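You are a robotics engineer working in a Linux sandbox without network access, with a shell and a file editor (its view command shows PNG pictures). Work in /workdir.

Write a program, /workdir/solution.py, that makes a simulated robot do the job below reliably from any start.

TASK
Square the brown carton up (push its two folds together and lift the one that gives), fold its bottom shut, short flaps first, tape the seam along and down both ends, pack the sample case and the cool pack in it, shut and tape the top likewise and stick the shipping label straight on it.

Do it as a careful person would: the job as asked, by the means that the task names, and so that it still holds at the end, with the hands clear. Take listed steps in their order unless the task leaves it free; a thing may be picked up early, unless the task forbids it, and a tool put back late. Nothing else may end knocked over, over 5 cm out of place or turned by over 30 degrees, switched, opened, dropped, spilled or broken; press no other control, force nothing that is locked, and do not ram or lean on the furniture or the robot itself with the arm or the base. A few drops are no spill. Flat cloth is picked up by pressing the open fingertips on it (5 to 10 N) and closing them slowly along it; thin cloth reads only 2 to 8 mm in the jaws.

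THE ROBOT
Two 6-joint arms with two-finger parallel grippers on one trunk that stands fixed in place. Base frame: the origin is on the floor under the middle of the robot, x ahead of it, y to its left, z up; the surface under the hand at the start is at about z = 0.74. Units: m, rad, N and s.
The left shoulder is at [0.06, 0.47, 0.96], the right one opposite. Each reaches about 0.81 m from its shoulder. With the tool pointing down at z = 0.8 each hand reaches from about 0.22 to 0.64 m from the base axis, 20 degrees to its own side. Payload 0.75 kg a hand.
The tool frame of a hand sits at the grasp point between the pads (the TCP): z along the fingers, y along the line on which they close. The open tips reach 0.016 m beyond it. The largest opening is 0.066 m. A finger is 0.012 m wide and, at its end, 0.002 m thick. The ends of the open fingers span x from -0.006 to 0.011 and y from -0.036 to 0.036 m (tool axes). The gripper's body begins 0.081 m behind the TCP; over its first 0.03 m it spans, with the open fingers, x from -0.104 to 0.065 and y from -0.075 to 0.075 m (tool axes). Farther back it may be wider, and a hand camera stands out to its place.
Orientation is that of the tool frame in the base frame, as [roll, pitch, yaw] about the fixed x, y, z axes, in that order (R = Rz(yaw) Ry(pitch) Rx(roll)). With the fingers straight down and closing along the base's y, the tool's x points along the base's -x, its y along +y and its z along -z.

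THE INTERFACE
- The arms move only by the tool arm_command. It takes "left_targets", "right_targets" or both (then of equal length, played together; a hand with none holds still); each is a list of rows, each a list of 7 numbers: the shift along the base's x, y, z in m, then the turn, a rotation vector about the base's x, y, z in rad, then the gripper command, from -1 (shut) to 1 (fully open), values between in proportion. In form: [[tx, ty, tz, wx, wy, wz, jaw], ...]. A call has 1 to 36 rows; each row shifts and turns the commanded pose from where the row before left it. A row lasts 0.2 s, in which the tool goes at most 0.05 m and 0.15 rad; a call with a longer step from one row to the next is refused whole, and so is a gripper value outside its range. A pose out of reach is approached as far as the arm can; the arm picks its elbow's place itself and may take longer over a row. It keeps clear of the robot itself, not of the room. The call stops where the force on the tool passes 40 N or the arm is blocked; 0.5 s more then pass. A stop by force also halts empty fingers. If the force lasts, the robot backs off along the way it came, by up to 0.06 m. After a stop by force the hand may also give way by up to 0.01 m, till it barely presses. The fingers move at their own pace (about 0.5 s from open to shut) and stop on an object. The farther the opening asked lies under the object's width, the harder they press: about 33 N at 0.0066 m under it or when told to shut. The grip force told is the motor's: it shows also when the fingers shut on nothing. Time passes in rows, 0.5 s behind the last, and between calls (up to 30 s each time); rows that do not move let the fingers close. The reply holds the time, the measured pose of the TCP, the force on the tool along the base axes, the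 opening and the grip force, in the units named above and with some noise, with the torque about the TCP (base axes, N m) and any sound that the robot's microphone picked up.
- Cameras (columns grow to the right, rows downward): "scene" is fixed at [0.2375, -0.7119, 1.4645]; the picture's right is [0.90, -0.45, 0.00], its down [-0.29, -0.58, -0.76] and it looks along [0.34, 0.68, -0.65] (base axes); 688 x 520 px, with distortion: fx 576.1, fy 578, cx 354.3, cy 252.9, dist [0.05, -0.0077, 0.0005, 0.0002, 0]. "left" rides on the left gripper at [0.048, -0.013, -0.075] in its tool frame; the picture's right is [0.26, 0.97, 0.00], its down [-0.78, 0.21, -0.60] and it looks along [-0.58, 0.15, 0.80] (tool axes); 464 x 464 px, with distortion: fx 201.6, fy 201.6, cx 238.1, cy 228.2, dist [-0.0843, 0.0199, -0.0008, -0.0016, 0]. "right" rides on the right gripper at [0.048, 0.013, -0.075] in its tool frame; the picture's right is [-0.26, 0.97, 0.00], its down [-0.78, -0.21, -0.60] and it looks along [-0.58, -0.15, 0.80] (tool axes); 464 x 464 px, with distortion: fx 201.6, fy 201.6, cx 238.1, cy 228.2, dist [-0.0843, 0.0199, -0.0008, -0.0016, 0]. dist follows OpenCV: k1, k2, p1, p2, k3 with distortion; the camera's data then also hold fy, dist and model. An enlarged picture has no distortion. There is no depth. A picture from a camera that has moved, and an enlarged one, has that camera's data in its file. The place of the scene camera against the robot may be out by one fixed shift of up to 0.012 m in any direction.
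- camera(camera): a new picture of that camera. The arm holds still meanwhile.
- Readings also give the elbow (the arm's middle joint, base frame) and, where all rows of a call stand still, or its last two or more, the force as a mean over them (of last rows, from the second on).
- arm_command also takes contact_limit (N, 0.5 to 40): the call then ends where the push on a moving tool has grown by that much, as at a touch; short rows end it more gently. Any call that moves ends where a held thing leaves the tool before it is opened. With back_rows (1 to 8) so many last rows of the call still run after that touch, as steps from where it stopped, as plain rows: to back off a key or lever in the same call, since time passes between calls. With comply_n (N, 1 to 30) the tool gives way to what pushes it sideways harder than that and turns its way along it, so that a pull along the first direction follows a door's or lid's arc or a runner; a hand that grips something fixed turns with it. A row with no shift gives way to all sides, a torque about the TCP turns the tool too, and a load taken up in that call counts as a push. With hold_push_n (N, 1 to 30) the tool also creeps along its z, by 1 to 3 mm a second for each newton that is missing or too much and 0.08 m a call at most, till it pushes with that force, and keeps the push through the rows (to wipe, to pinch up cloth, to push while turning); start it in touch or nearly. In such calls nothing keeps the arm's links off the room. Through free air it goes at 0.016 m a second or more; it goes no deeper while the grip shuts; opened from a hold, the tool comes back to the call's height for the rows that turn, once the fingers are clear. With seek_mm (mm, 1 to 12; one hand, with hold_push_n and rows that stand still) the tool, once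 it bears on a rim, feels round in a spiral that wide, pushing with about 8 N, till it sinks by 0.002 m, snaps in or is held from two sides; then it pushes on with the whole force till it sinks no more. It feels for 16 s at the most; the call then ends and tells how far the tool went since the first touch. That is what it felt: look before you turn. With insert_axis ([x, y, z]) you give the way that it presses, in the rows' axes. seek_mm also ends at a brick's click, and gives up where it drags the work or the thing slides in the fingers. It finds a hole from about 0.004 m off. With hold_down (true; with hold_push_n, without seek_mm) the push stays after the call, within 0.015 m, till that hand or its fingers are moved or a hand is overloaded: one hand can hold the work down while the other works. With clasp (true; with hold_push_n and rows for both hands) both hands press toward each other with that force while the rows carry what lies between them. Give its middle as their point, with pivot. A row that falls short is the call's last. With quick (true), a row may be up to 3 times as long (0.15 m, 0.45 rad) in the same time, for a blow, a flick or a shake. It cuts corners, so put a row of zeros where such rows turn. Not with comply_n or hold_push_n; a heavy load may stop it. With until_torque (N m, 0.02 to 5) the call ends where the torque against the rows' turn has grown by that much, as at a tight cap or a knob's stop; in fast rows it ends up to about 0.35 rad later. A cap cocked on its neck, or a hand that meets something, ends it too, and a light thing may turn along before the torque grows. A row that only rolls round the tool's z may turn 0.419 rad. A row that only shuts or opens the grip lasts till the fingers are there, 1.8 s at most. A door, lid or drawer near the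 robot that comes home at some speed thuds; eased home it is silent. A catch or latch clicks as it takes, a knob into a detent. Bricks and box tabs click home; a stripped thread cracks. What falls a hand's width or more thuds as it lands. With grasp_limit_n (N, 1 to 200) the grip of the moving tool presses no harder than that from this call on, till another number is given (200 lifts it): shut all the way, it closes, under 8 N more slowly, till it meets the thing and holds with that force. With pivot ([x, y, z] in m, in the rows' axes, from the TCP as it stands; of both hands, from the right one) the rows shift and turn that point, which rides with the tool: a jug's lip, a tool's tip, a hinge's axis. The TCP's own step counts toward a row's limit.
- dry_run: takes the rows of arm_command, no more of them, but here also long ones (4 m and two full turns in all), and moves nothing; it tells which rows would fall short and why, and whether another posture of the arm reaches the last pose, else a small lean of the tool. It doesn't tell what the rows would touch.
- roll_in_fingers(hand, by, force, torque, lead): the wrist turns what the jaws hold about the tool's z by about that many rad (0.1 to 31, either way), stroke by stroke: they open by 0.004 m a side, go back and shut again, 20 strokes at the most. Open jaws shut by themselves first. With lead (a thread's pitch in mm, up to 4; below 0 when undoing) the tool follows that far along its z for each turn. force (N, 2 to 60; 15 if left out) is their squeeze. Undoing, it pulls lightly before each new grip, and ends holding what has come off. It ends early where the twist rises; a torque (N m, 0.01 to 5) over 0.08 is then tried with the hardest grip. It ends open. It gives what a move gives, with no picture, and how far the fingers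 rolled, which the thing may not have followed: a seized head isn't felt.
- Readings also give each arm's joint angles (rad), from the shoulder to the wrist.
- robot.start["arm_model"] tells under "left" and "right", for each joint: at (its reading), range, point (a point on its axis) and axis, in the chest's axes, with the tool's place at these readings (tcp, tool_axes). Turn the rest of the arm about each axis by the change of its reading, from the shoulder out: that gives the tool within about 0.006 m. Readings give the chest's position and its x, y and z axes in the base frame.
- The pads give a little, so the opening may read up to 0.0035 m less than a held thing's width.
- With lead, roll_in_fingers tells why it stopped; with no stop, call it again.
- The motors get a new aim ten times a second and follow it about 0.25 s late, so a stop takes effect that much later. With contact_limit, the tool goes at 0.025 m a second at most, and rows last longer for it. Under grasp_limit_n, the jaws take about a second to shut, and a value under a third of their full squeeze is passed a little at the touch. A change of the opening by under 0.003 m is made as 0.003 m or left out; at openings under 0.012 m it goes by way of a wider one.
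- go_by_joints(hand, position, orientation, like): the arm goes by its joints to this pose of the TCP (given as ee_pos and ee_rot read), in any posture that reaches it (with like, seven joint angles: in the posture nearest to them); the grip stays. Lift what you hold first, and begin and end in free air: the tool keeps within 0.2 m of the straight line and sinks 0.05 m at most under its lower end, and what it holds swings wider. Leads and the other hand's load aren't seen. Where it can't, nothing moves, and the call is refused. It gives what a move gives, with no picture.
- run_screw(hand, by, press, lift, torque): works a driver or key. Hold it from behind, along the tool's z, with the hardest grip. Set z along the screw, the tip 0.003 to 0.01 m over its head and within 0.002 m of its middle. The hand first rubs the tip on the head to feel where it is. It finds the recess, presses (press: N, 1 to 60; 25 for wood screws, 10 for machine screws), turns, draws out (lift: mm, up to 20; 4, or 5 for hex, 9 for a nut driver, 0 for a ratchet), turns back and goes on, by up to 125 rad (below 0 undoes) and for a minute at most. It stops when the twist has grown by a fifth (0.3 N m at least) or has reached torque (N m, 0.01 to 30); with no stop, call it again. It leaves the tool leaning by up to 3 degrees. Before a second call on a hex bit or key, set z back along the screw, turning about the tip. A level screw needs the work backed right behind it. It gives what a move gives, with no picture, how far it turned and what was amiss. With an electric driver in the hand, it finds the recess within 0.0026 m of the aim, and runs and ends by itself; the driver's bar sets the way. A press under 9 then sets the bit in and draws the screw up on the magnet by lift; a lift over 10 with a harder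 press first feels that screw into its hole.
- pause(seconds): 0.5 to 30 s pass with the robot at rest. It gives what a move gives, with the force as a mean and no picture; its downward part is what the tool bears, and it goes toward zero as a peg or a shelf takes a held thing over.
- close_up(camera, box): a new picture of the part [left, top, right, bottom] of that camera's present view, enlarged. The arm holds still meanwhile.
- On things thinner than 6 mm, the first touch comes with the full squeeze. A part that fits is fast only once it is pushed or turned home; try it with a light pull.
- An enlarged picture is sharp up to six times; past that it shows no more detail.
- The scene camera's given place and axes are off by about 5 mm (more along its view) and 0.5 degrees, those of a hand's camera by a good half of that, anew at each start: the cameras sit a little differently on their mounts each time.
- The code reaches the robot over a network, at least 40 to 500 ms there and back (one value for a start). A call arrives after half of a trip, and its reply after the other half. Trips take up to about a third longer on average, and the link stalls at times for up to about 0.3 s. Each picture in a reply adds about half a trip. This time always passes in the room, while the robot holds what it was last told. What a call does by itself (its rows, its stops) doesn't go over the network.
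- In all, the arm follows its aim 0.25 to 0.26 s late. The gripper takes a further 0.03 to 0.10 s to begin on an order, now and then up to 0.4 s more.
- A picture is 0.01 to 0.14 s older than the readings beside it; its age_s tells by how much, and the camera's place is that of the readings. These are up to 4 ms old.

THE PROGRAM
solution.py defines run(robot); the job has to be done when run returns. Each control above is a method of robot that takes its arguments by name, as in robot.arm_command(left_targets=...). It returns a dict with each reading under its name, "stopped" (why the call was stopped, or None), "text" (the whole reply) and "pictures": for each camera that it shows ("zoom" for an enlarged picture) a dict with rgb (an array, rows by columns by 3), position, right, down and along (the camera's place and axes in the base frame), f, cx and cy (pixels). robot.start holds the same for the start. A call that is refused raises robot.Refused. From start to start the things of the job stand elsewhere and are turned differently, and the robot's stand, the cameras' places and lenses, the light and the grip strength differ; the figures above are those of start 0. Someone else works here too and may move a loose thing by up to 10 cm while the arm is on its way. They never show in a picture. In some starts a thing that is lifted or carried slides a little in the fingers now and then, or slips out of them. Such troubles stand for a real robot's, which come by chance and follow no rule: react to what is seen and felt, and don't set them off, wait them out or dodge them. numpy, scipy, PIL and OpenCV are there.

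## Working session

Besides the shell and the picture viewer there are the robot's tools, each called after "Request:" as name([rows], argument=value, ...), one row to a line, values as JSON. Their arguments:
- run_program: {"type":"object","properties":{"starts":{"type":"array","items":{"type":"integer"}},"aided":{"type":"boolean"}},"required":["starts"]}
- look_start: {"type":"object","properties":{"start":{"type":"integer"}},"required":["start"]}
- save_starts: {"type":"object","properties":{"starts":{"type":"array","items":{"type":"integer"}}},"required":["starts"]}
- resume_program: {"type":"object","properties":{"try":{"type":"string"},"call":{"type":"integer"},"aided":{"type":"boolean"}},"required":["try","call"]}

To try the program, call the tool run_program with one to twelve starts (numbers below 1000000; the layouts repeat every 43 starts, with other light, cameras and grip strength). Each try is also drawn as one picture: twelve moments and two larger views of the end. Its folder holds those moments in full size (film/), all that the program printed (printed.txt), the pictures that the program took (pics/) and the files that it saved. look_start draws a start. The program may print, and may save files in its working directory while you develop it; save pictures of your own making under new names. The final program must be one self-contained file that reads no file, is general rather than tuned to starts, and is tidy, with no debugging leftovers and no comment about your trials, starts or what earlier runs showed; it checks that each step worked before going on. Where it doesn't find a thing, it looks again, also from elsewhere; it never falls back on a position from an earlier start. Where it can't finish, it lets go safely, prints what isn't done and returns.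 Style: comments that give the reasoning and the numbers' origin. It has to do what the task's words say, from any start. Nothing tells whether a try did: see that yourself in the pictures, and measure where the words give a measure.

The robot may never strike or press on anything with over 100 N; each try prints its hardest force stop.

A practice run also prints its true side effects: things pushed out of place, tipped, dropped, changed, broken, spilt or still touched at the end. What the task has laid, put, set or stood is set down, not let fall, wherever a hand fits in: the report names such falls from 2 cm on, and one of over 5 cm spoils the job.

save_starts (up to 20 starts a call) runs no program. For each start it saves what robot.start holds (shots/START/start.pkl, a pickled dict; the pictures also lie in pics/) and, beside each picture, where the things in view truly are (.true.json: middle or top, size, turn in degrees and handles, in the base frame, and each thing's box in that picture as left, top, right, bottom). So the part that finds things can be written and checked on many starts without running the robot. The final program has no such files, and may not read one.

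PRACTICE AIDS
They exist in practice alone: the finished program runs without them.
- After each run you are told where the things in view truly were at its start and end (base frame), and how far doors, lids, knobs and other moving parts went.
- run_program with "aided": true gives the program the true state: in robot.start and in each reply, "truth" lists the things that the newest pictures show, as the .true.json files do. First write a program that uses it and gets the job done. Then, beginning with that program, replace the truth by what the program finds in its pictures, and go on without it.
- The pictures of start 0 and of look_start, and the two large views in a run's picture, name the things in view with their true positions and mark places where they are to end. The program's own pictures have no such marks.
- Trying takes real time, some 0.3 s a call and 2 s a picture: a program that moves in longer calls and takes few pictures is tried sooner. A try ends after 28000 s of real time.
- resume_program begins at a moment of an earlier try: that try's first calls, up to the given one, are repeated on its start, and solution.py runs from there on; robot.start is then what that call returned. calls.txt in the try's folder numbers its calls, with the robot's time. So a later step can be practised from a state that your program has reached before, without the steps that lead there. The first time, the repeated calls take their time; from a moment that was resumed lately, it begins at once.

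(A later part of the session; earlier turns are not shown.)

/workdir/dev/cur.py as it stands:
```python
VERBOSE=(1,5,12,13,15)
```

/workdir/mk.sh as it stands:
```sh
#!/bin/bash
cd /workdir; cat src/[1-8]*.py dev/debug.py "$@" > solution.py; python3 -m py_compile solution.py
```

```bash
cd /workdir && cat src/65_packing.py src/85_job.py src/90_run.py; cat rs.sh; cat dev/tow.py; time (OMP_NUM_THREADS=1 timeout 550 python3 dev/dry.py 0 3 4 8 2>&1 | tail -30)
```

```text
# ---------------------------------------------------------------- packing

# The left hand cannot reach into the carton and the right one not the tray, so things change hands on the table here.
RELAY = placed(0.275, -0.11, TABLE, -SQUARE)
BEHIND_RELAY = placed(0.47, -0.135, TABLE, 0)
FLOOR = HEIGHT - 0.0065         # below the rim
ITEM_SLIP = (0.006, 0.0005, 0.006, 0.01, 0.15, 0.01)


def takes(grasp):
    """The ways down to an item, either way round."""
    return {turn: [take.but(shift=0.08 * Z), take] for turn in (0, np.pi) for take in [placed(0, 0, 0, turn) @ grasp.but(jaw=OPEN)]}


class Packing(FlapWork):

    def open_top(self):
        self.bring(BEHIND_RELAY, 0.02, 6)
        self.splay()

    def to_relay(self, item):
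        return [self.on_table(RELAY, 0.025).but(shift=(item.half[2] + z) * Z) for z in (0.06, 0.02, 0)]

    def pick(self, h, item, grasps, way):
        """Take an item by one of the grasps that can then take it along the way."""
        options = {(k, turn): (take, [pose @ grasp for pose in way]) for k, grasp in enumerate(grasps) for turn, take in takes(grasp).items()}
        k, turn = self.fetch(h, item, options)
        take = takes(grasps[k])[turn][1]
        self.settle({h: item.pose @ take.but(shift=0.04 * Z)})
        self.confirm(item, (h, 'scene'))
        take = item.pose @ take
        self.ease(h, take)
        self.grip(h, SHUT, 20)
        self.check_grip(h, item)
        self.hold(h, item, grasps[k].but(jaw=SHUT))
        self.move({h: take.but(shift=0.035 * Z, jaw=SHUT)}, step=0.015)

    def put(self, h, way, opening=0.066):
        """Set down what the hand holds, along a way given as poses of the item."""
        item, grasp = self.arm[h].held
        self.travel(h, way[0] @ grasp, self.rate(h, [pose @ grasp for pose in way], [self.carton])[1])
        self.measure_held(h, ITEM_SLIP)
        grasp = self.arm[h].held[1]
        self.settle({h: [pose @ grasp for pose in way[:-1]]}, step=0.015)
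        self.bear({h: [pose @ grasp for pose in dense(way[-2:])[1:]]}, 2, jam=0.012)
        self.check_grip(h, item)
        self.release(h, opening)
        item.put(way[-1])
        item.x[3] = way[-1].p[2] - item.half[2]
        self.move({h: [pose @ grasp.but(jaw=jaw_for(opening)) for pose in way[-2::-1]]}, step=0.02)

    def put_items_down(self):
        for h, arm in self.arm.items():
            if arm.held and isinstance(arm.held[0], Item):
                self.put(h, self.to_relay(arm.held[0]))

    def relay(self, item):
        """The left hand leans along the item to reach far. If it lies close to the carton, the right one leans across it."""
        top = item.half[2] * Z
        grasps = dict(left=[Pose(top - 0.008 * Z, lean(tilt, 0, side)) for side in (-1, 1) for tilt in (25, 35, 45)],
                      right=[tip_at(top - 0.017 * Z, rx(rad(roll)) @ lean(tilt, 0, -1)) for tilt in (0, 25) for roll in (0, 15, -15)])
        for h in HANDS:
            if self.room_at(h, item, [way for grasp in grasps[h] for way in takes(grasp).values()]) > TIGHT:
                self.pick(h, item, grasps[h], self.to_relay(item))
                self.put(h, self.to_relay(item))
                return self.rest(h)

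    def packed(self, item):
        return np.abs(self.carton.rim.inv() @ item.pose.p)[:2].max() < 0.06

    def stow(self, item, x, y, roll):
        """The fingers are thick, so the hand leans away from the wall that the item goes next to."""
        carton, grasp = self.carton, Pose((item.half[2] - 0.002) * Z, lean(0, 0, -1))
        self.put_items_down()
        self.rest(*HANDS)
        self.find(item)
        if not self.packed(item):
            self.bring(self.on_table(BEHIND_RELAY, 0.22), 0.015, 8)
            if self.room_at('right', item, takes(grasp).values()) < 0.12 and norm(item.pose.p - self.to_relay(item)[-1].p) > 0.02:
                self.relay(item)
            self.find(carton)
            low = item.half[2] + item.half[1] * abs(np.sin(rad(roll))) - FLOOR
            way = [carton.rim @ Pose(V(x, y, low + z), rx(rad(roll)))
                   for y, z, roll in ((-0.02, 0.18, max(12, roll)), (y, 0.045, roll), (y, 0, roll))]
            self.pick('right', item, [grasp], way)
            self.put('right', way, 0.06)
            item.x[3] = carton.rim.p[2] - FLOOR
            if not self.look(item, ('right',)) or not self.packed(item):
                raise Trouble('the %s is not seen in the carton' % item.name)
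        self.things.remove(item)


# ---------------------------------------------------------------- the job

class Job(Labelling):

    def steps(self):
        """Each step begins by seeing how things stand, so it can be taken again if it goes wrong."""
        return [('find the things', self.survey),
                ('square the carton up', self.square),
                ('turn it bottom up', self.bottom_up),
                ("fold the bottom's short flaps", self.fold_bottom_ends),
                ("fold the bottom's long flaps", self.close_bottom),
                ('tape the bottom', self.tape_seam),
                ('lay the tape gun aside', self.return_gun),
                ('tip the carton on its end', partial(self.tip, 'end')),
                ('stand it upright', partial(self.tip, 'over')),
                ('open its top wide', self.open_top),
                ('pack the cool pack', partial(self.stow, self.pack, -0.015, 0.037, 18)),
                ('pack the sample case', partial(self.stow, self.case, -0.025, -0.028, -8)),
                ('fold the top shut', self.close_top),
                ('tape the top', self.tape_seam),
                ('put the tape gun back', self.return_gun),
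                ('stick the label on', self.label_carton),
                ('take the hands away', partial(self.rest, *HANDS))]

    def recover(self):
        with suppress(Trouble):
            self.let_go()
            if self.carton.seen:
                self.take_stock()

    def attempt(self, what, step):
        for _ in range(4):
            try:
                step()
                return True
            except Trouble as trouble:
                print('Could not %s: %s.' % (what, trouble))
                self.recover()
        return False

    def give_up(self):
        for step in (self.put_items_down, self.put_label_back, self.return_gun, self.let_go):
            with suppress(Trouble):
                step()


def run(robot):
    cv2.setNumThreads(1)
    job, undone = Job(robot), []
    steps = job.steps()
    for k, (what, step) in enumerate(steps):
        if not job.attempt(what, step):
            undone.append(what)
            # The work can go on with the gun out of its place, as long as it is out of the hand.
            if step != job.return_gun or job.arm['right'].held:
                job.give_up()
                undone += [what for what, _ in steps[k + 1:]]
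                break
    print('Not done: %s.' % '; '.join(undone) if undone else 'The carton is packed, taped and labelled.')
#!/bin/bash
# rs.sh run step until [verbose steps]: build for a resume and print the call number
cd /workdir; R=$(basename runs/$1*); echo "RESUME=('$R',$2); UNTIL=$3; VERBOSE=($4,)" | sed 's/(,)/()/' > dev/cur.py; ./mk.sh dev/cur.py $5
grep -h "^== $2 " runs/$R/log.txt | tail -1; echo $R
src=open('/workdir/dev/dry.py').read().split("if __name__")[0]; exec(src)
import copy
def trial(a):
    n,x,y,yaw=a
    b=Dry(n); b.survey(); b.carton.put(b.on_table(BENCH)); b.carton.expect('legs',corner=(90,1),upper=((86,86,50,50),2),lower=(0,1))
    b.gun_place=b.gun.pose; b.gun.put(placed(x,y,0,rad(yaw)))
    outline=V(*[m+V(a,c,0)*h for m,h in Gun.boxes for a,c in product((-1,0,1),repeat=2)])
    g=b.gaps([(b.gun.pose@outline,np.zeros(27))],[b.gun])[0]
    old=b.gun.x[0]; b.gun.x[0]=.9; g=b.gaps([(placed(x,y,Gun.level,rad(yaw))@outline,np.zeros(27))],[b.gun])[0]; b.gun.x[0]=old
    if g<0 or (b.gun.pose@outline)[:,0].max()>max(.61,b.label.x[0])+.13 and y>-.6 or x<b.edge+.03: return None
    stages=[]; worst=[1]; bear=b.bear
    def bear2(ways,*a,**k):
        if k.get('jam')==.03:
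            stages.append(len(ways['right'])); part=sys._getframe(1).f_locals['part']; old=b.gun.x[0]; b.gun.x[0]=.9
            worst.append(b.gaps([(p@outline,np.zeros(27)) for p in part],[b.gun]).min()); b.gun.x[0]=old
        return bear(ways,*a,**k)
    b.bear=bear2; t0=time.time()
    try: b.tow_gun(); res='ok'
    except Trouble as e: res='FAIL '+str(e)[:40]
    return '%d (%.2f %.2f %d) %s %s clr%d %s t%.0f'%(n,x,y,yaw,res,stages,1e3*min(worst),' '.join(b.notes),time.time()-t0)
if __name__=='__main__':
    g=np.random.default_rng(int(sys.argv[1]))
    A=[(41,.636,-.495,-96),(3,.67,-.198,-89)]+[(int(g.integers(43)),g.uniform(.25,.7),g.uniform(-.72,-.05),g.uniform(-180,180)) for _ in range(int(sys.argv[2]))]
    from multiprocessing import Pool
    with Pool(2) as P:
        for l in P.imap(trial,A): l and print(l,flush=True)
0: drag[ 4. 40.]0 <square t> arms-1 <tape the> (5) <pack the> (4) arms-1 <tape the> arms-1 <stick th>
3: drag[0. 0.]-8 drag[-26. -20.]0 <square t> arms-1 <tape the> (5) <pack the> (4) arms-1 <tape the> arms-1 <stick th>
4: drag[0. 0.]10 drag[-94.  20.]0 <square t> arms-1 <tape the> (4) arms-1 <tape the> arms-1 <stick th>
8: drag[0. 0.]19 drag[-86. -20.]0 <square t> arms-1 <tape the> (4) arms-1 <tape the> arms-1 <stick th>
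real	0m35.644s
user	1m3.118s
sys	0m0.187s
```

```bash
cd /workdir && ./rs.sh 096_start2062 5 7 5,6; cat dev/debug.py; ls runs | tail -12
```

```text
== 5 tape the bottom (call 178, t 286, real 768)
096_start2062

# ======== debug harness
import sys, pickle, time, types, os, io, traceback
np.set_printoptions(precision=3, suppress=True, linewidth=200)
_m=sys.modules.setdefault('sol',types.ModuleType('sol'))
def _register():
    for k,v in list(globals().items()):
        if isinstance(v,type) and k[0].isupper() and v.__module__==Pose.__module__ and k!='Rotation': setattr(_m,k,v)
    for v in list(vars(_m).values()):
        if isinstance(v,type): v.__module__='sol'
def mm(v): return re.sub(r' +',' ',str(np.round(np.asarray(v)*1e3).astype(int))).replace('[ ','[')
def ints(v): return re.sub(r' +',' ',str(np.round(np.asarray(v)).astype(int))).replace('[ ','[')
NAMES={'carton':'brown carton','tape gun':'red tape gun'}
class DJob(Job):
    verbose=False; moved=None
    def __init__(s,robot):
        s.n=0; s.T={}; s.fresh={}; s.npic=0; s.hist=[]; s.note(robot.start); super().__init__(robot)
    def note(s,r):
        if r.get('truth') is not None and (r.get('truth') or not s.fresh):
            s.fresh={t['name'].replace('brown carton ',''):t for t in r['truth']}; s.T.update(s.fresh)
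    def state(s): return {k:v for k,v in s.__dict__.items() if k not in('robot','hist','verbose')}|{'reply':{k:v for k,v in s.reply.items() if k!='pictures'}}
    def call(s,name,**k):
        r=super().call(name,**k); s.n+=1; s.note(r)
        s.hist.append((s.n,name,k,{a:b for a,b in r.items() if a not in('pictures','truth')}))
        if name in('camera','close_up'): s.npic+=1
        why=(r.get('stopped') or '')+' '.join(l for l in r['text'].split('\n') if 'out of reach' in l)
        if why and 'as was asked' not in why: print('  STOP',s.n,why[:160])
        for l in r['text'].split('\n'):
            if 'heard' in l and 'rip' not in l: print('  [%d]'%s.n,l[:100])
        return r
    def move(s,ways,*a,**k):
        r=super().move(ways,*a,**k)
        if s.verbose and k.get('step')!=.048: s.show('mv',['right'] if 'right' in ways and s.arm['right'].held else list(ways))
        return r
    def errors(s,thing):
        t=s.T.get(NAMES.get(thing.name,thing.name))
        if not t: return ''
        if thing is s.carton:
            if thing.stance=='tube': return 'e%s %.1f'%(mm(thing.x[:2]-t['centre'][:2]),deg(wrap(thing.x[2]-rad(t['yaw']))))+' | '+s.flaps()
            try: l,r=[V(*s.T[k+' wall']['centre']) for k in HANDS]
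            except KeyError: return ''
            return 'e%s %.1f'%(mm(thing.pose.p-(l+r)/2),deg(wrap(thing.x[2]-np.arctan2(*(r-l)[1::-1]),np.pi)))+' | '+s.flaps()
        return 'e%s %.1f'%(mm(thing.pose.p-t['centre']),deg(wrap(thing.x[2]-rad(t['yaw']+90*(thing is s.label)),np.pi)))
    def flaps(s):
        o=''
        for k,t in sorted(s.T.items()):
            if 'now' in t and abs(t['now'])>=1 and k not in ('right wall','left wall'): o+=''.join(w[0] for w in k.split()[:2])+':%d '%(t['now'] if k!='back wall' else 180-t['now'])
        return o
    def measure(s,thing,views,*a,**k):
        t=s.T.get(NAMES.get(thing.name,thing.name))
        if t and thing.seen and thing is not s.carton and norm(thing.x[:2]-t['centre'][:2])>.03: s.moved!=thing.name and setattr(s,'moved',thing.name) is None and print('  MOVED',thing.name,mm(V(*t['centre'][:2])-thing.x[:2]))
        x0=thing.x.copy(); was=thing.seen
        FITS.clear(); t0=time.process_time(); ok=super().measure(thing,views,*a,**k); f=FITS[-1] if FITS else None
        x=thing.x
        if ok and was and norm(x[:2]-x0[:2])>.03: print('  JUMP',thing.name,mm(x[:2]-x0[:2]))
        print('  [%d] %s %s %s'%(s.n,'saw' if ok else 'MISSED',thing.name,''.join(w.eye.name[0] for w in views)),' '.join('%.2f/%d'%(f.share,f.met) for f in FITS),
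              (mm(x[:2])+' %.0f '%deg(x[2])+(ints(deg(x[3:8]))+' ' if thing is s.carton else '')+s.errors(thing)) if ok else '')
        LOOKS.append(pickle.dumps(dict(n=s.n,ok=ok,thing=thing,fit=f,pictures=[(w.eye.name,w.n,w.q) for w in views],optics=s.optics,T=s.T)))
        return ok
    def view(s,name):
        w=super().view(name); w.n=s.n; return w
    def rate(s,h,way,skip=(),bend=None):
        r=super().rate(h,way,skip,bend); s.last_rate=getattr(s,'last_rate',[])[-30:]+[r[0]]; return r
    def approach(s,thing,origin,cameras=CAMERAS,bend=None,**o):
        c=super().approach(thing,origin,cameras,bend,**o)
        print('  approach',{h[0]:(k,int(100*s.rate(h,[origin()@p for p in o[h][k]],[thing],bend)[0])) for h,k in c.items()}); return c
    def roller(s):
        a=s.arm['right']; T=s.read('right'); G=T@a.held[1].inv(); K=s.carton.rim
        o='est%s s%.0f'%(mm(K.inv()@(G@Gun.roller)),deg(np.arctan2(G.R[0,0],-G.R[2,0])))
        g=s.fresh.get('red tape gun')
        try:
            c=V(*g['centre']); d=unit(V(*g['handles'][0])-c); w=-T.R[:,2]; w=unit(w-d*(w@d)); e=np.cross(w,d); u=-.984*d+.178*e; v=-.178*d-.984*e
            l,r=[V(*s.T[k+' wall']['centre']) for k in HANDS]; Kt=Pose((l+r)/2+HEIGHT/2*Z,K.R)
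            o+=' true%s s%.0f'%(mm(Kt.inv()@(c+Gun.roller[0]*u+Gun.roller[1]*v)),deg(np.arctan2(u[0],-u[2])))+' o%.0f/%.0f'%(deg(np.arcsin(u@K.R[:,1])),deg(np.arcsin(G.R[:,0]@K.R[:,1])))
        except (KeyError,TypeError): pass
        return o+' T%.2f w%.0f'%(s.twist('right'),1e3*s.width('right'))
    def measure_held(s,h,*a,**k):
        ok=super().measure_held(h,*a,**k); f=FITS[-1]; th,g=s.arm[h].held
        print('  [%d] held %.2f/%d d%s %s'%(s.n,f.share,f.met,mm(f.x[:3]),ints(deg(f.x[3:]))),s.roller() if th is s.gun else ''); return ok
    def see_label(s,e,*a):
        r=super().see_label(e,*a); f=FITS[-1]; print('  [%d] LABEL %.2f/%d'%(s.n,f.share,f.met),mm(f.x[:3]),deg(f.x[3:]).round(1),'dyaw %.1f'%deg(r.yaw-e.yaw) if r else ''); return r
    def roll_on_wall(s,*a):
        n=len(s.hist); r=super().roll_on_wall(*a); print('  [%d] WALL %.1f tw%.0f sh%s rips%d b%s'%(s.n,r[0],r[1],mm(r[2]),sum('rip' in l for x in s.hist[n:] for l in x[3]['text'].split('\n') if 'heard' in l),mm(s.bias)),s.roller()); return r
    def find_wall(s,*a):
        r=super().find_wall(*a); print('  [%d] FOUND idle%.2f'%(s.n,r),s.roller()); return r
    def recover(s):
        print('  RETRY',s.n,np.round(getattr(s,'last_rate',[])[-4:],2)); s.show(); s.pic(); v=s.verbose; s.verbose=False; super().recover(); s.verbose=v
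    def pic(s,cam='scene'): return s.call('camera',camera=cam)['pictures'][cam]
    def zoom_at(s,p,half=0.2):
        c=SCENE[0]; d=np.asarray(p)-c['position']; z=d@c['along']
        u=c['cx']+c['f']*(d@c['right'])/z; v=c['cy']+c['f']*(d@c['down'])/z; w=half*c['f']/z
        try: s.call('close_up',camera='scene',box=[int(b) for b in (max(0,u-w*1.33),max(0,v-w),min(688,u+w*1.33),min(520,v+w))])
        except s.robot.Refused: pass
    def show(s,tag='',hands=HANDS):
        o='  [%d] %s'%(s.n,tag)
        if hands==['right'] and s.arm['right'].held and s.arm['right'].held[0] is s.gun: return print(o,s.roller(),'rip'*s.heard('rip'))
        for h in hands:
            r=s.read(h); g=s.goal(h); o+=' |%s%s e%s F%s w%.0f'%(h[0],mm(r.p),mm(r.p-g.p),ints(s.reply[h+'_contact_force']),1e3*s.width(h))
        c=s.fresh.get('brown carton')
        print(o,('C%s y%d t%s '%(mm(c['centre']),c['yaw'],c['tilt'])+s.flaps()) if c else '')
FITS=[]; LOOKS=[]; SCENE=[]
_fit=Fit.__init__
def _init(self,*a,**k): _fit(self,*a,**k); FITS.append(self)
Fit.__init__=_init
RESUME=None; UNTIL=99; VERBOSE=(); SNAP=(6,7,8,11,12,14,16)
def extra(b):
    if UNTIL<99: return
    b.rest(*HANDS); rim=b.carton.rim
    for h,end in (('right',1),('left',1),('right',-1)):
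        target=rim@V(end*.108,0,-.045); best=None
        for tilt,az,roll,d in product((35,45,55,65),range(-80,81,20),(0,180,90,-90),(.14,.18)):
            pose=gaze(target,d,lean(tilt,az+(180 if end>0 else 0))@rz(rad(roll)))
            m,q=b.rate(h,[pose]); g=b.gaps([b.cloud(h,q,OPEN)])[0]
            if m>.1 and g>.015:
                sc=np.sin(rad(tilt))*np.cos(rad(az))
                if best is None or sc>best[0]: best=(sc,pose,q)
        if best:
            b.travel(h,best[1],best[2]); b.view(h); print('wall picture',h,end,b.n,round(best[0],2)); b.rest(h)
    b.zoom_at(rim@V(-.108,0,-.05),.08)
def run(robot):
    cv2.setNumThreads(1); sys.stdout=open('log.txt','w',buffering=1); _register(); states={}; first=0
    if RESUME:
        old=pickle.load(open(f'/workdir/runs/{RESUME[0]}/states.pkl','rb')); first=RESUME[1]
        states={k:v for k,v in old.items() if k=='scene' or k<first}; SCENE.append(old['scene'])
        b=DJob.__new__(DJob); b.__dict__.update(pickle.loads(old[first])); b.robot=robot; b.hist=[]; b.npic=0; b.fixtures=ROOM+b.fixtures[-1:]
    else:
        b=DJob(robot); SCENE.append({k:v for k,v in robot.start['pictures']['scene'].items() if k!='rgb'})
    states['scene']=SCENE[0]; t0=time.time()
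    try:
        for i,(what,step) in enumerate(b.steps()):
            if i<first: continue
            states[i]=pickle.dumps(b.state()); print('== %d %s (call %d, t %.0f, real %.0f)'%(i,what,b.n,b.reply['t'],time.time()-t0))
            if i>=UNTIL: break
            b.verbose=i in VERBOSE
            if not b.attempt(what,step) and (step!=b.return_gun or b.arm['right'].held): b.verbose=False; b.give_up(); raise Trouble('gave up')
            b.verbose=False
            if i in SNAP: b.zoom_at(b.carton.pose.p,.15)
        else:
            states[i+1]=pickle.dumps(b.state()); print('== %d ALL DONE (call %d, t %.0f, real %.0f)'%(i+1,b.n,b.reply['t'],time.time()-t0))
        extra(b)
    except Trouble as e:
        print('TROUBLE',b.n,e,np.round(getattr(b,'last_rate',[])[-6:],2)); b.show(); b.pic(); b.pic('left'); b.pic('right')
    except Exception: print('CRASH',traceback.format_exc()[-900:])
    finally:
        pickle.dump(b.hist,open('hist.pkl','wb')); pickle.dump(states,open('states.pkl','wb')); pickle.dump(LOOKS,open('looks.pkl','wb'))
095_start1108
095_start1111
096_start1094
096_start1100
096_start2022
096_start2023
096_start2024
096_start2025
096_start2031
096_start2059
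096_start2061
096_start2062
```

Request:
resume_program(try="096_start2062", call=178, aided=true)

```text
start 2062: the program ran to its end; ended at 445 s after 119 calls; force stops 0; side effects: none; picture: runs/097_start2062/film.png
truly, at the start (base frame, m): brown carton middle [0.367, -0.128, 0.742], turned -90.0 degrees; sample case middle [0.414, 0.12, 0.771], turned -90.0 degrees; brown carton inside top [0.322, -0.128, 0.816], turned -90.0 degrees; cool pack middle [0.31, 0.12, 0.761], turned -90.0 degrees; shipping label middle [0.536, 0.09, 0.815], turned -90.0 degrees; brown carton back wall middle [0.367, -0.273, 0.751], turned to 178.0 degrees (shut 90.0, open 0.0); brown carton back bottom flap middle [0.28, -0.273, 0.751], turned to 0.0 degrees (shut 90.0, open 0.0); brown carton back top flap middle [0.455, -0.273, 0.751], turned to 0.0 degrees (shut 90.0, open 0.0); brown carton left wall middle [0.367, -0.095, 0.748], turned to 2.0 degrees (shut 90.0, open 0.0); brown carton front bottom flap middle [0.279, -0.128, 0.742], turned to 0.0 degrees (shut 90.0, open 0.0); brown carton left bottom flap middle [0.283, -0.095, 0.748], turned to 0.0 degrees (shut 90.0, open 0.0); brown carton front top flap middle [0.455, -0.128, 0.742], turned to 0.0 degrees (shut 90.0, open 0.0); brown carton left top flap middle [0.451, -0.095, 0.748], turned to 0.0 degrees (shut 90.0, open 0.0); cold goods tray middle [0.362, 0.12, 0.748], turned -90.0 degrees; red tape gun middle [0.407, -0.5, 0.769], turned 0.0 degrees; label feeder middle [0.562, 0.09, 0.777], turned -90.0 degrees
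truly, at the end (base frame, m): brown carton middle [0.38, -0.208, 0.864], turned -2.0 degrees; sample case middle [0.414, 0.12, 0.771], turned -90.0 degrees; brown carton inside top [0.382, -0.134, 0.909], turned -2.0 degrees; cool pack middle [0.31, 0.12, 0.761], turned -90.0 degrees; shipping label middle [0.536, 0.09, 0.815], turned -90.0 degrees; red tape gun middle [0.399, -0.5, 0.769], turned 2.0 degrees; cold goods tray middle [0.362, 0.12, 0.748], turned -90.0 degrees; brown carton back wall middle [0.391, -0.06, 0.864], turned to 92.6 degrees (shut 90.0, open 0.0); brown carton back bottom flap middle [0.39, -0.097, 0.914], turned to 90.4 degrees (shut 90.0, open 0.0); brown carton front top flap middle [0.38, -0.208, 0.776], turned to 0.4 degrees (shut 90.0, open 0.0); brown carton left bottom flap middle [0.315, -0.133, 0.909], turned to 93.0 degrees (shut 90.0, open 0.0); brown carton front bottom flap middle [0.381, -0.171, 0.914], turned to 90.3 degrees (shut 90.0, open 0.0); brown carton left wall middle [0.278, -0.131, 0.864], turned to 87.4 degrees (shut 90.0, open 0.0); brown carton back top flap middle [0.391, -0.061, 0.776], turned to 1.6 degrees (shut 90.0, open 0.0); brown carton right bottom flap middle [0.455, -0.135, 0.909], turned to 93.2 degrees (shut 90.0, open 0.0); label feeder middle [0.562, 0.09, 0.777], turned -90.0 degrees
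truly, parts that move: brown carton back wall turns from 90 (shut) to 0 (open) degrees: 178 at the start, 47.4 to 178 on the way, 92.6 at the end; brown carton back bottom flap turns from 90 (shut) to 0 (open) degrees: 0 at the start, 0 to 90.4 on the way, 90.4 at the end; brown carton back top flap turns from 90 (shut) to 0 (open) degrees: 0 at the start, -0.4 to 1.6 on the way, 1.6 at the end; brown carton left wall turns from 90 (shut) to 0 (open) degrees: 2 at the start, 2 to 132.6 on the way, 87.4 at the end; brown carton front bottom flap turns from 90 (shut) to 0 (open) degrees: 0 at the start, -2 to 90.4 on the way, 90.3 at the end; brown carton left bottom flap turns from 90 (shut) to 0 (open) degrees: 0 at the start, 0 to 153.3 on the way, 93 at the end; brown carton front top flap turns from 90 (shut) to 0 (open) degrees: 0 at the start, -1 to 1.2 on the way, 0.4 at the end; brown carton left top flap turns from 90 (shut) to 0 (open) degrees: 0 at the start, 0 to 0 on the way, 0 at the end
```

```bash
cd /workdir; cut -c1-170 runs/097_start2062/log.txt | grep -v " mv " | head -80
```

```text
== 5 tape the bottom (call 178, t 286, real 0)
  [182] saw tape gun rs 0.95/195 [412 -501] 0 e[5 -1 0] 0.2
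  approach {'r': (-30, 25)}
  [187] saw tape gun rs 0.89/212 [411 -501] 0 e[4 -1 0] 0.3
  [198] held 0.85/99 d[-7 0 0] [0 5 1] est[177 -420 -128] s44 true[174 -422 -127] s44 o-16/-16 T0.25 w22
  [201] saw carton sl 0.87/194 [389 -138] -2 [87 86 86 51 49] e[4 -2 -1] -0.1 | bb:53 bw:87 fb:50 lb:93 rb:93 
  approach {'l': (-28, 20)}
  [205] saw carton sl 0.98/211 [389 -135] -2 [87 90 90 90 90] e[4 -2 -1] 0.1 | bb:90 bw:87 fb:90 lb:93 rb:93 
  [211] held 0.92/104 d[0 0 0] [0 0 0] est[141 -4 -49] s-0 true[144 -5 -48] s0 o0/0 T0.11 w22
  [224] held 0.86/101 d[0 0 0] [0 0 0] est[119 -8 -51] s2 true[120 -9 -48] s1 o-0/-0 T-0.17 w22
  [224] FOUND idle0.05 est[119 -8 -51] s2 true[120 -9 -48] s1 o-0/-0 T-0.17 w22
  [233] WALL 5.0 tw9 sh[-1 -1 3] rips3 b[-2 -5 -4] est[95 -5 -5] s-7 true[120 -5 -9] s-1 o0/-0 T-0.89 w23
  [235] held 0.92/101 d[-3 0 0] [0 1 -2] est[126 -2 11] s1 true[129 -5 14] s2 o1/1 T0.10 w22
  [256] held 0.95/90 d[4 0 2] [0 1 1] est[-138 2 6] s53 true[-140 1 11] s53 o-0/0 T0.31 w22
  [267] held 0.92/85 d[0 0 0] [0 0 0] est[-118 3 -22] s55 true[-120 2 -18] s55 o0/1 T0.46 w22
  [267] FOUND idle0.29 est[-118 3 -22] s55 true[-120 2 -18] s55 o0/1 T0.46 w22
  [276] WALL 5.1 tw-10 sh[0 1 -1] rips2 b[3 0 -9] est[-99 0 -32] s63 true[-120 -1 -49] s55 o-0/0 T1.11 w24
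  [277] heard: snap
  [283] saw carton sl 0.89/120 [389 -137] -2 [87 90 90 86 90] e[4 -3 -1] -0.0 | bb:90 bt:1 bw:87 fb:90 lb:93 rb:93 
== 6 lay the tape gun aside (call 283, t 425, real 188)
  [285] held 0.97/96 d[-2 0 0] [0 1 9] est[149 -438 -83] s39 true[146 -440 -81] s39 o-10/-10 T0.27 w24
  [291] held 0.99/101 d[-2 0 0] [0 3 -9] est[180 -370 -148] s88 true[175 -372 -147] s88 o13/13 T-0.03 w22
  [296] saw tape gun rs 0.90/189 [403 -501] 3 e[4 -1 0] 0.8
== 7 tip the carton on its end (call 297, t 444, real 216)
```

```bash
cd /workdir && sed -n '/^== 5/,$p' runs/096_start2062/log.txt | cut -c1-170 | head -40; sed -n '/^== 6/,$p' runs/096_start2024/log.txt | cut -c1-170 | head -30;  sed -n '/^== 11/,$p' runs/096_start2025/log.txt | cut -c1-170 | head -40
```

```text
== 5 tape the bottom (call 178, t 286, real 768)
  [182] saw tape gun rs 0.94/196 [411 -501] 0 e[4 -1 0] 0.2
  approach {'r': (-30, 25)}
  [183] mv |r[370 -518 817] e[-2 1 1] F[1 0 2] w50 C[380 -210 864] y-2 t90 bb:53 bw:87 fb:50 lb:93 rb:93 
  [184] mv |r[372 -519 815] e[0 -1 -1] F[-4 0 2] w50 C[380 -210 864] y-2 t90 bb:53 bw:87 fb:50 lb:93 rb:93 
  [186] saw tape gun rs 0.88/213 [411 -501] 0 e[4 -1 0] 0.3
  [187] mv |r[372 -518 807] e[1 0 1] F[1 0 2] w50 C[380 -210 864] y-2 t90 bb:53 bw:87 fb:50 lb:93 rb:93 
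  [188] mv |r[370 -518 795] e[-1 0 -1] F[1 0 1] w50 C[380 -210 864] y-2 t90 bb:53 bw:87 fb:50 lb:93 rb:93 
  [189] mv |r[370 -519 785] e[-1 -1 -1] F[1 0 2] w50 C[380 -210 864] y-2 t90 bb:53 bw:87 fb:50 lb:93 rb:93 
  [190] mv |r[371 -519 775] e[0 -1 -1] F[0 0 2] w50 C[380 -210 864] y-2 t90 bb:53 bw:87 fb:50 lb:93 rb:93 
  [191] mv |r[369 -519 764] e[-2 -1 -2] F[0 0 2] w50 C[380 -210 864] y-2 t90 bb:53 bw:87 fb:50 lb:93 rb:93 
  [192] mv |r[369 -519 764] e[-2 -1 -2] F[1 -1 2] w50 C[380 -210 864] y-2 t90 bb:53 bw:87 fb:50 lb:93 rb:93 
  [193] mv |r[371 -518 765] e[0 1 -1] F[-2 0 -2] w50 C[380 -210 864] y-2 t90 bb:53 bw:87 fb:50 lb:93 rb:93 
  [194] mv |r[371 -518 766] e[0 1 0] F[2 0 0] w22 C[380 -210 864] y-2 t90 bb:53 bw:87 fb:50 lb:93 rb:93 
  [195] mv est[172 -434 -152] s46 true[235 -477 -187] s85 o-58/-21 T0.02 w8 
  STOP 196 stopped in row 1 (right hand): the held thing left the tool; the commanded pose is now the measured one
Could not tape the bottom: stopped in row 1 (right hand): the held thing left the tool; the commanded pose is now the measured one.
  RETRY 196 [0.25 0.25 0.25 0.25]
  [196]  |l[304 174 1035] e[0 0 0] F[2 -1 0] w66 |r[450 -506 902] e[0 0 0] F[0 0 1] w0 C[380 -210 864] y-2 t90 bb:53 bw:87 fb:50 lb:93 rb:93 
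  [209] saw carton slrlr 0.89/445 [389 -139] -2 [88 86 86 52 50] e[4 -3 -1] -0.1 | bb:53 bw:87 fb:50 lb:93 rb:93 
  [209] saw carton slrlr 0.89/445 [390 -138] -2 [88 86 88 52 50] e[5 -2 -1] -0.1 | bb:53 bw:87 fb:50 lb:93 rb:93 
  [209] saw carton slrlr 0.89/443 [390 -138] -2 [88 86 88 52 50] e[5 -2 -1] -0.1 | bb:53 bw:87 fb:50 lb:93 rb:93 
  [209] saw carton slrlr 0.89/443 [390 -138] -2 [88 86 88 52 50] e[5 -2 -1] -0.1 | bb:53 bw:87 fb:50 lb:93 rb:93 
  MOVED tape gun [219 9]
  JUMP tape gun [225 7]
  [212] saw tape gun rs 0.00/0 0.92/154 [636 -494] -96 e[6 -2 0] 0.3
Could not tape the bottom: the right hand has no room to get at the tape gun.
  RETRY 212 [-0.32 -0.58 -0.32 -0.32]
  [212]  |l[313 176 1041] e[1 1 4] F[0 -2 -2] w66 |r[371 -516 866] e[0 0 0] F[1 1 2] w50 C[380 -210 864] y-2 t90 bb:53 bw:87 fb:50 lb:93 rb:93 
  [224] saw carton slrlr 0.84/423 [389 -139] -2 [87 86 86 52 51] e[4 -3 -1] -0.2 | bb:53 bw:87 fb:50 lb:93 rb:93 
  [224] saw carton slrlr 0.84/423 [390 -139] -2 [87 86 87 52 51] e[5 -3 -1] -0.2 | bb:53 bw:87 fb:50 lb:93 rb:93 
  [224] saw carton slrlr 0.84/423 [390 -139] -2 [87 86 87 52 51] e[5 -3 -1] -0.2 | bb:53 bw:87 fb:50 lb:93 rb:93 
  [224] saw carton slrlr 0.84/423 [390 -139] -2 [87 86 87 52 51] e[5 -3 -1] -0.2 | bb:53 bw:87 fb:50 lb:93 rb:93 
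Could not tape the bottom: the right hand has no room to get at the tape gun.
  RETRY 224 [-0.32 -0.58 -0.32 -0.32]
  [224]  |l[309 172 1041] e[0 0 2] F[1 -1 -2] w66 |r[307 -355 1035] e[0 0 0] F[3 2 2] w66 C[380 -210 864] y-2 t90 bb:53 bw:87 fb:50 lb:93 rb:93 
  [234] saw carton slrlr 0.87/434 [390 -139] -2 [87 86 86 52 51] e[5 -3 -1] -0.1 | bb:53 bw:87 fb:50 lb:93 rb:93 
  [234] saw carton slrlr 0.87/429 [390 -139] -2 [87 86 87 52 51] e[5 -3 -1] -0.1 | bb:53 bw:87 fb:50 lb:93 rb:93 
  [234] saw carton slrlr 0.87/430 [390 -139] -2 [87 86 88 52 50] e[5 -3 -1] -0.1 | bb:53 bw:87 fb:50 lb:93 rb:93 
  [234] saw carton slrlr 0.87/430 [390 -139] -2 [87 86 88 52 50] e[5 -3 -1] -0.1 | bb:53 bw:87 fb:50 lb:93 rb:93 
== 6 lay the tape gun aside (call 313, t 439, real 1167)
  STOP 314 stopped in row 17 (right hand): the held thing left the tool; the commanded pose is now the measured one
  [314] heard: thud
Could not lay the tape gun aside: stopped in row 17 (right hand): the held thing left the tool; the commanded pose is now the measured one.
  RETRY 314 [0.02 0.25 0.25 0.25]
  [314]  |l[308 174 1037] e[0 0 0] F[2 -2 2] w66 |r[467 -434 1036] e[0 0 0] F[0 0 0] w0 C[388 -203 864] y-3 t90 bb:90 bt:1 bw:87 fb:90 lb:92 rb:91 
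  [327] saw carton slrlr 0.89/407 [397 -132] -3 [87 90 90 90 90] e[2 -3 -1] -0.1 | bb:90 bt:1 bw:87 fb:90 lb:92 rb:91 
  [327] saw carton slrlr 0.90/399 [397 -131] -3 [87 90 90 87 87] e[2 -2 -1] -0.1 | bb:90 bt:1 bw:87 fb:90 lb:92 rb:91 
  [327] saw carton slrlr 0.90/399 [397 -131] -3 [87 90 90 87 87] e[2 -2 -1] -0.1 | bb:90 bt:1 bw:87 fb:90 lb:92 rb:91 
  [327] saw carton slrlr 0.81/386 [397 -131] -3 [88 90 90 86 68] e[2 -2 -1] -0.2 | bb:90 bt:1 bw:87 fb:90 lb:92 rb:91 
  MOVED tape gun [226 300]
  JUMP tape gun [229 297]
  [330] saw tape gun slr 0.00/0 0.92/151 [670 -197] -89 e[3 -3 0] 0.5
Could not lay the tape gun aside: the right hand has no room to get at the tape gun.
  RETRY 330 [-0.6  -1.71 -1.41 -1.08]
  [330]  |l[311 177 1041] e[1 1 5] F[0 0 -3] w66 |r[309 -355 1040] e[0 0 0] F[1 0 -3] w66 C[388 -203 864] y-3 t90 bb:90 bt:1 bw:87 fb:90 lb:92 rb:91 
  [340] saw carton slrlr 0.91/388 [397 -132] -3 [87 90 90 90 90] e[2 -3 -1] -0.2 | bb:90 bt:1 bw:87 fb:90 lb:92 rb:91 
  [340] saw carton slrlr 0.92/380 [397 -132] -3 [88 90 87 87 89] e[2 -3 -1] -0.2 | bb:90 bt:1 bw:87 fb:90 lb:92 rb:91 
  [340] saw carton slrlr 0.91/379 [397 -133] -3 [88 90 87 87 90] e[2 -4 -1] -0.2 | bb:90 bt:1 bw:87 fb:90 lb:92 rb:91 
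  [340] saw carton slrlr 0.80/366 [397 -133] -3 [88 90 90 86 66] e[2 -4 -1] -0.2 | bb:90 bt:1 bw:87 fb:90 lb:92 rb:91 
  [343] saw tape gun slr 0.92/151 [671 -198] -89 e[4 -4 0] 0.6
Could not lay the tape gun aside: the right hand has no room to get at the tape gun.
  RETRY 343 [-0.6  -1.71 -1.41 -1.08]
  [343]  |l[310 172 1041] e[1 -1 4] F[1 -1 -1] w66 |r[309 -354 1036] e[0 0 0] F[3 2 2] w66 C[388 -203 864] y-3 t90 bb:90 bt:1 bw:87 fb:90 lb:92 rb:91 
  [353] saw carton slrlr 0.87/401 [397 -132] -3 [87 90 90 90 90] e[2 -3 -1] -0.1 | bb:90 bt:1 bw:87 fb:90 lb:92 rb:91 
  [353] saw carton slrlr 0.86/394 [397 -132] -3 [87 90 90 86 89] e[2 -3 -1] -0.1 | bb:90 bt:1 bw:87 fb:90 lb:92 rb:91 
  [353] saw carton slrlr 0.86/394 [397 -132] -3 [87 90 90 86 89] e[2 -3 -1] -0.1 | bb:90 bt:1 bw:87 fb:90 lb:92 rb:91 
  [353] saw carton slrlr 0.81/384 [397 -132] -3 [87 90 88 63 83] e[2 -3 -1] -0.1 | bb:90 bt:1 bw:87 fb:90 lb:92 rb:91 
  [356] saw tape gun slr 0.91/148 [671 -197] -89 e[4 -3 0] 0.6
Could not lay the tape gun aside: the right hand has no room to get at the tape gun.
== 11 pack the sample case (call 576, t 1131, real 2781)
  [580] saw sample case slr 0.99/81 [503 138] 92 e[2 1 0] 0.2
  [583] saw sample case ls 0.96/106 [501 139] 92 e[0 2 2] 0.2
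  approach {'l': ((0, 3.141592653589793), 25)}
  [588] saw sample case ls 0.95/109 [501 138] 92 e[0 1 2] 0.4
  [599] held 1.00/102 d[3 0 6] [0 0 0] 
  [611] saw carton slr 0.90/246 [515 -135] -3 [92 1 0 -45 -39] e[-2 0 0] -0.2 | bb:90 bt:-46 bw:87 fb:90 ft:-37 lb:89 rb:89 
  [614] saw sample case rs 0.95/98 [317 -112] -90 e[-3 1 1] 0.0
  approach {'r': ((0, 3.141592653589793), 10)}
  MOVED sample case [26 -47]
  JUMP sample case [24 -46]
  [619] saw sample case rs 0.00/0 0.94/116 [341 -159] -91 e[-2 0 2] -0.5
Could not pack the sample case: the sample case has been moved.
  RETRY 619 [-0.11  0.07  0.07  0.11]
  [619]  |l[311 174 1039] e[-1 2 0] F[2 -2 -1] w66 |r[316 -113 832] e[-1 0 -1] F[2 2 0] w66 C[515 -210 792] y177 t90 bb:90 bt:-46 bw:87 fb:90 ft:-37 lb:89 rb:89 
  [631] saw carton slrlr 0.91/492 [516 -136] -3 [92 1 1 -46 -38] e[0 -1 0] -0.3 | bb:90 bt:-46 bw:87 fb:90 ft:-37 lb:89 rb:89 
  [631] saw carton slrlr 0.91/490 [517 -136] -3 [92 1 1 -46 -38] e[0 -1 0] -0.3 | bb:90 bt:-46 bw:87 fb:90 ft:-37 lb:89 rb:89 
  [631] saw carton slrlr 0.79/379 [516 -136] -3 [92 75 75 -46 -38] e[0 0 0] -0.4 | bb:90 bt:-46 bw:87 fb:90 ft:-37 lb:89 rb:89 
  [631] MISSED carton slrlr 0.43/211 0.43/211 0.43/212 0.23/111 
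  [634] saw sample case slr 0.97/60 [342 -159] -91 e[-1 0 1] -0.6
Could not pack the sample case: the left hand has no room to bring the sample case.
  RETRY 634 [-0.12  0.24 -0.61  0.24]
  [634]  |l[308 176 1037] e[-2 2 0] F[2 -3 1] w66 |r[309 -355 1039] e[0 0 0] F[1 0 -3] w66 C[515 -210 792] y177 t90 bb:90 bt:-46 bw:87 fb:90 ft:-37 lb:89 rb:89 
  [644] saw carton slrlr 0.87/495 [516 -137] -3 [92 1 1 -46 -37] e[0 -1 0] -0.4 | bb:90 bt:-46 bw:87 fb:90 ft:-37 lb:89 rb:89 
  [644] saw carton slrlr 0.88/500 [516 -137] -3 [92 1 1 -46 -37] e[0 -2 0] -0.4 | bb:90 bt:-46 bw:87 fb:90 ft:-37 lb:89 rb:89 
  [644] saw carton slrlr 0.76/384 [516 -137] -3 [92 75 75 -46 -38] e[0 -1 0] -0.4 | bb:90 bt:-46 bw:87 fb:90 ft:-37 lb:89 rb:89 
  [644] MISSED carton slrlr 0.39/191 0.13/64 0.13/66 0.19/92 
  [647] saw sample case slr 0.98/61 [342 -160] -91 e[-1 -1 1] -0.7
Could not pack the sample case: the left hand has no room to bring the sample case.
  RETRY 647 [-0.11  0.24 -0.61  0.24]
  [647]  |l[308 176 1035] e[-1 2 0] F[1 -1 1] w66 |r[311 -352 1036] e[0 0 0] F[3 2 2] w66 C[515 -210 792] y177 t90 bb:90 bt:-46 bw:87 fb:90 ft:-37 lb:89 rb:89 
  [657] saw carton slrlr 0.92/491 [517 -137] -3 [92 0 1 -46 -37] e[0 -2 0] -0.5 | bb:90 bt:-46 bw:87 fb:90 ft:-37 lb:89 rb:89 
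  [657] saw carton slrlr 0.92/491 [517 -137] -3 [92 0 1 -46 -37] e[0 -2 0] -0.5 | bb:90 bt:-46 bw:87 fb:90 ft:-37 lb:89 rb:89 
  [657] saw carton slrlr 0.74/354 [517 -137] -3 [92 75 75 -46 -37] e[0 -2 0] -0.5 | bb:90 bt:-46 bw:87 fb:90 ft:-37 lb:89 rb:89 
  [657] MISSED carton slrlr 0.45/209 0.45/208 0.51/234 0.51/232 
  [660] saw sample case slr 0.95/59 [343 -160] -91 e[0 -1 0] -0.6
Could not pack the sample case: the left hand has no room to bring the sample case.
  RETRY 660 [-0.12  0.24 -0.61  0.24]
  [660]  |l[311 178 1038] e[-1 1 0] F[2 -2 0] w66 |r[308 -354 1034] e[0 0 0] F[3 0 2] w66 C[515 -210 792] y177 t90 bb:90 bt:-46 bw:87 fb:90 ft:-37 lb:89 rb:89 
  [670] saw carton slrlr 0.91/487 [517 -136] -3 [92 0 1 -46 -38] e[0 -1 0] -0.5 | bb:90 bt:-46 bw:87 fb:90 ft:-37 lb:89 rb:89 
```

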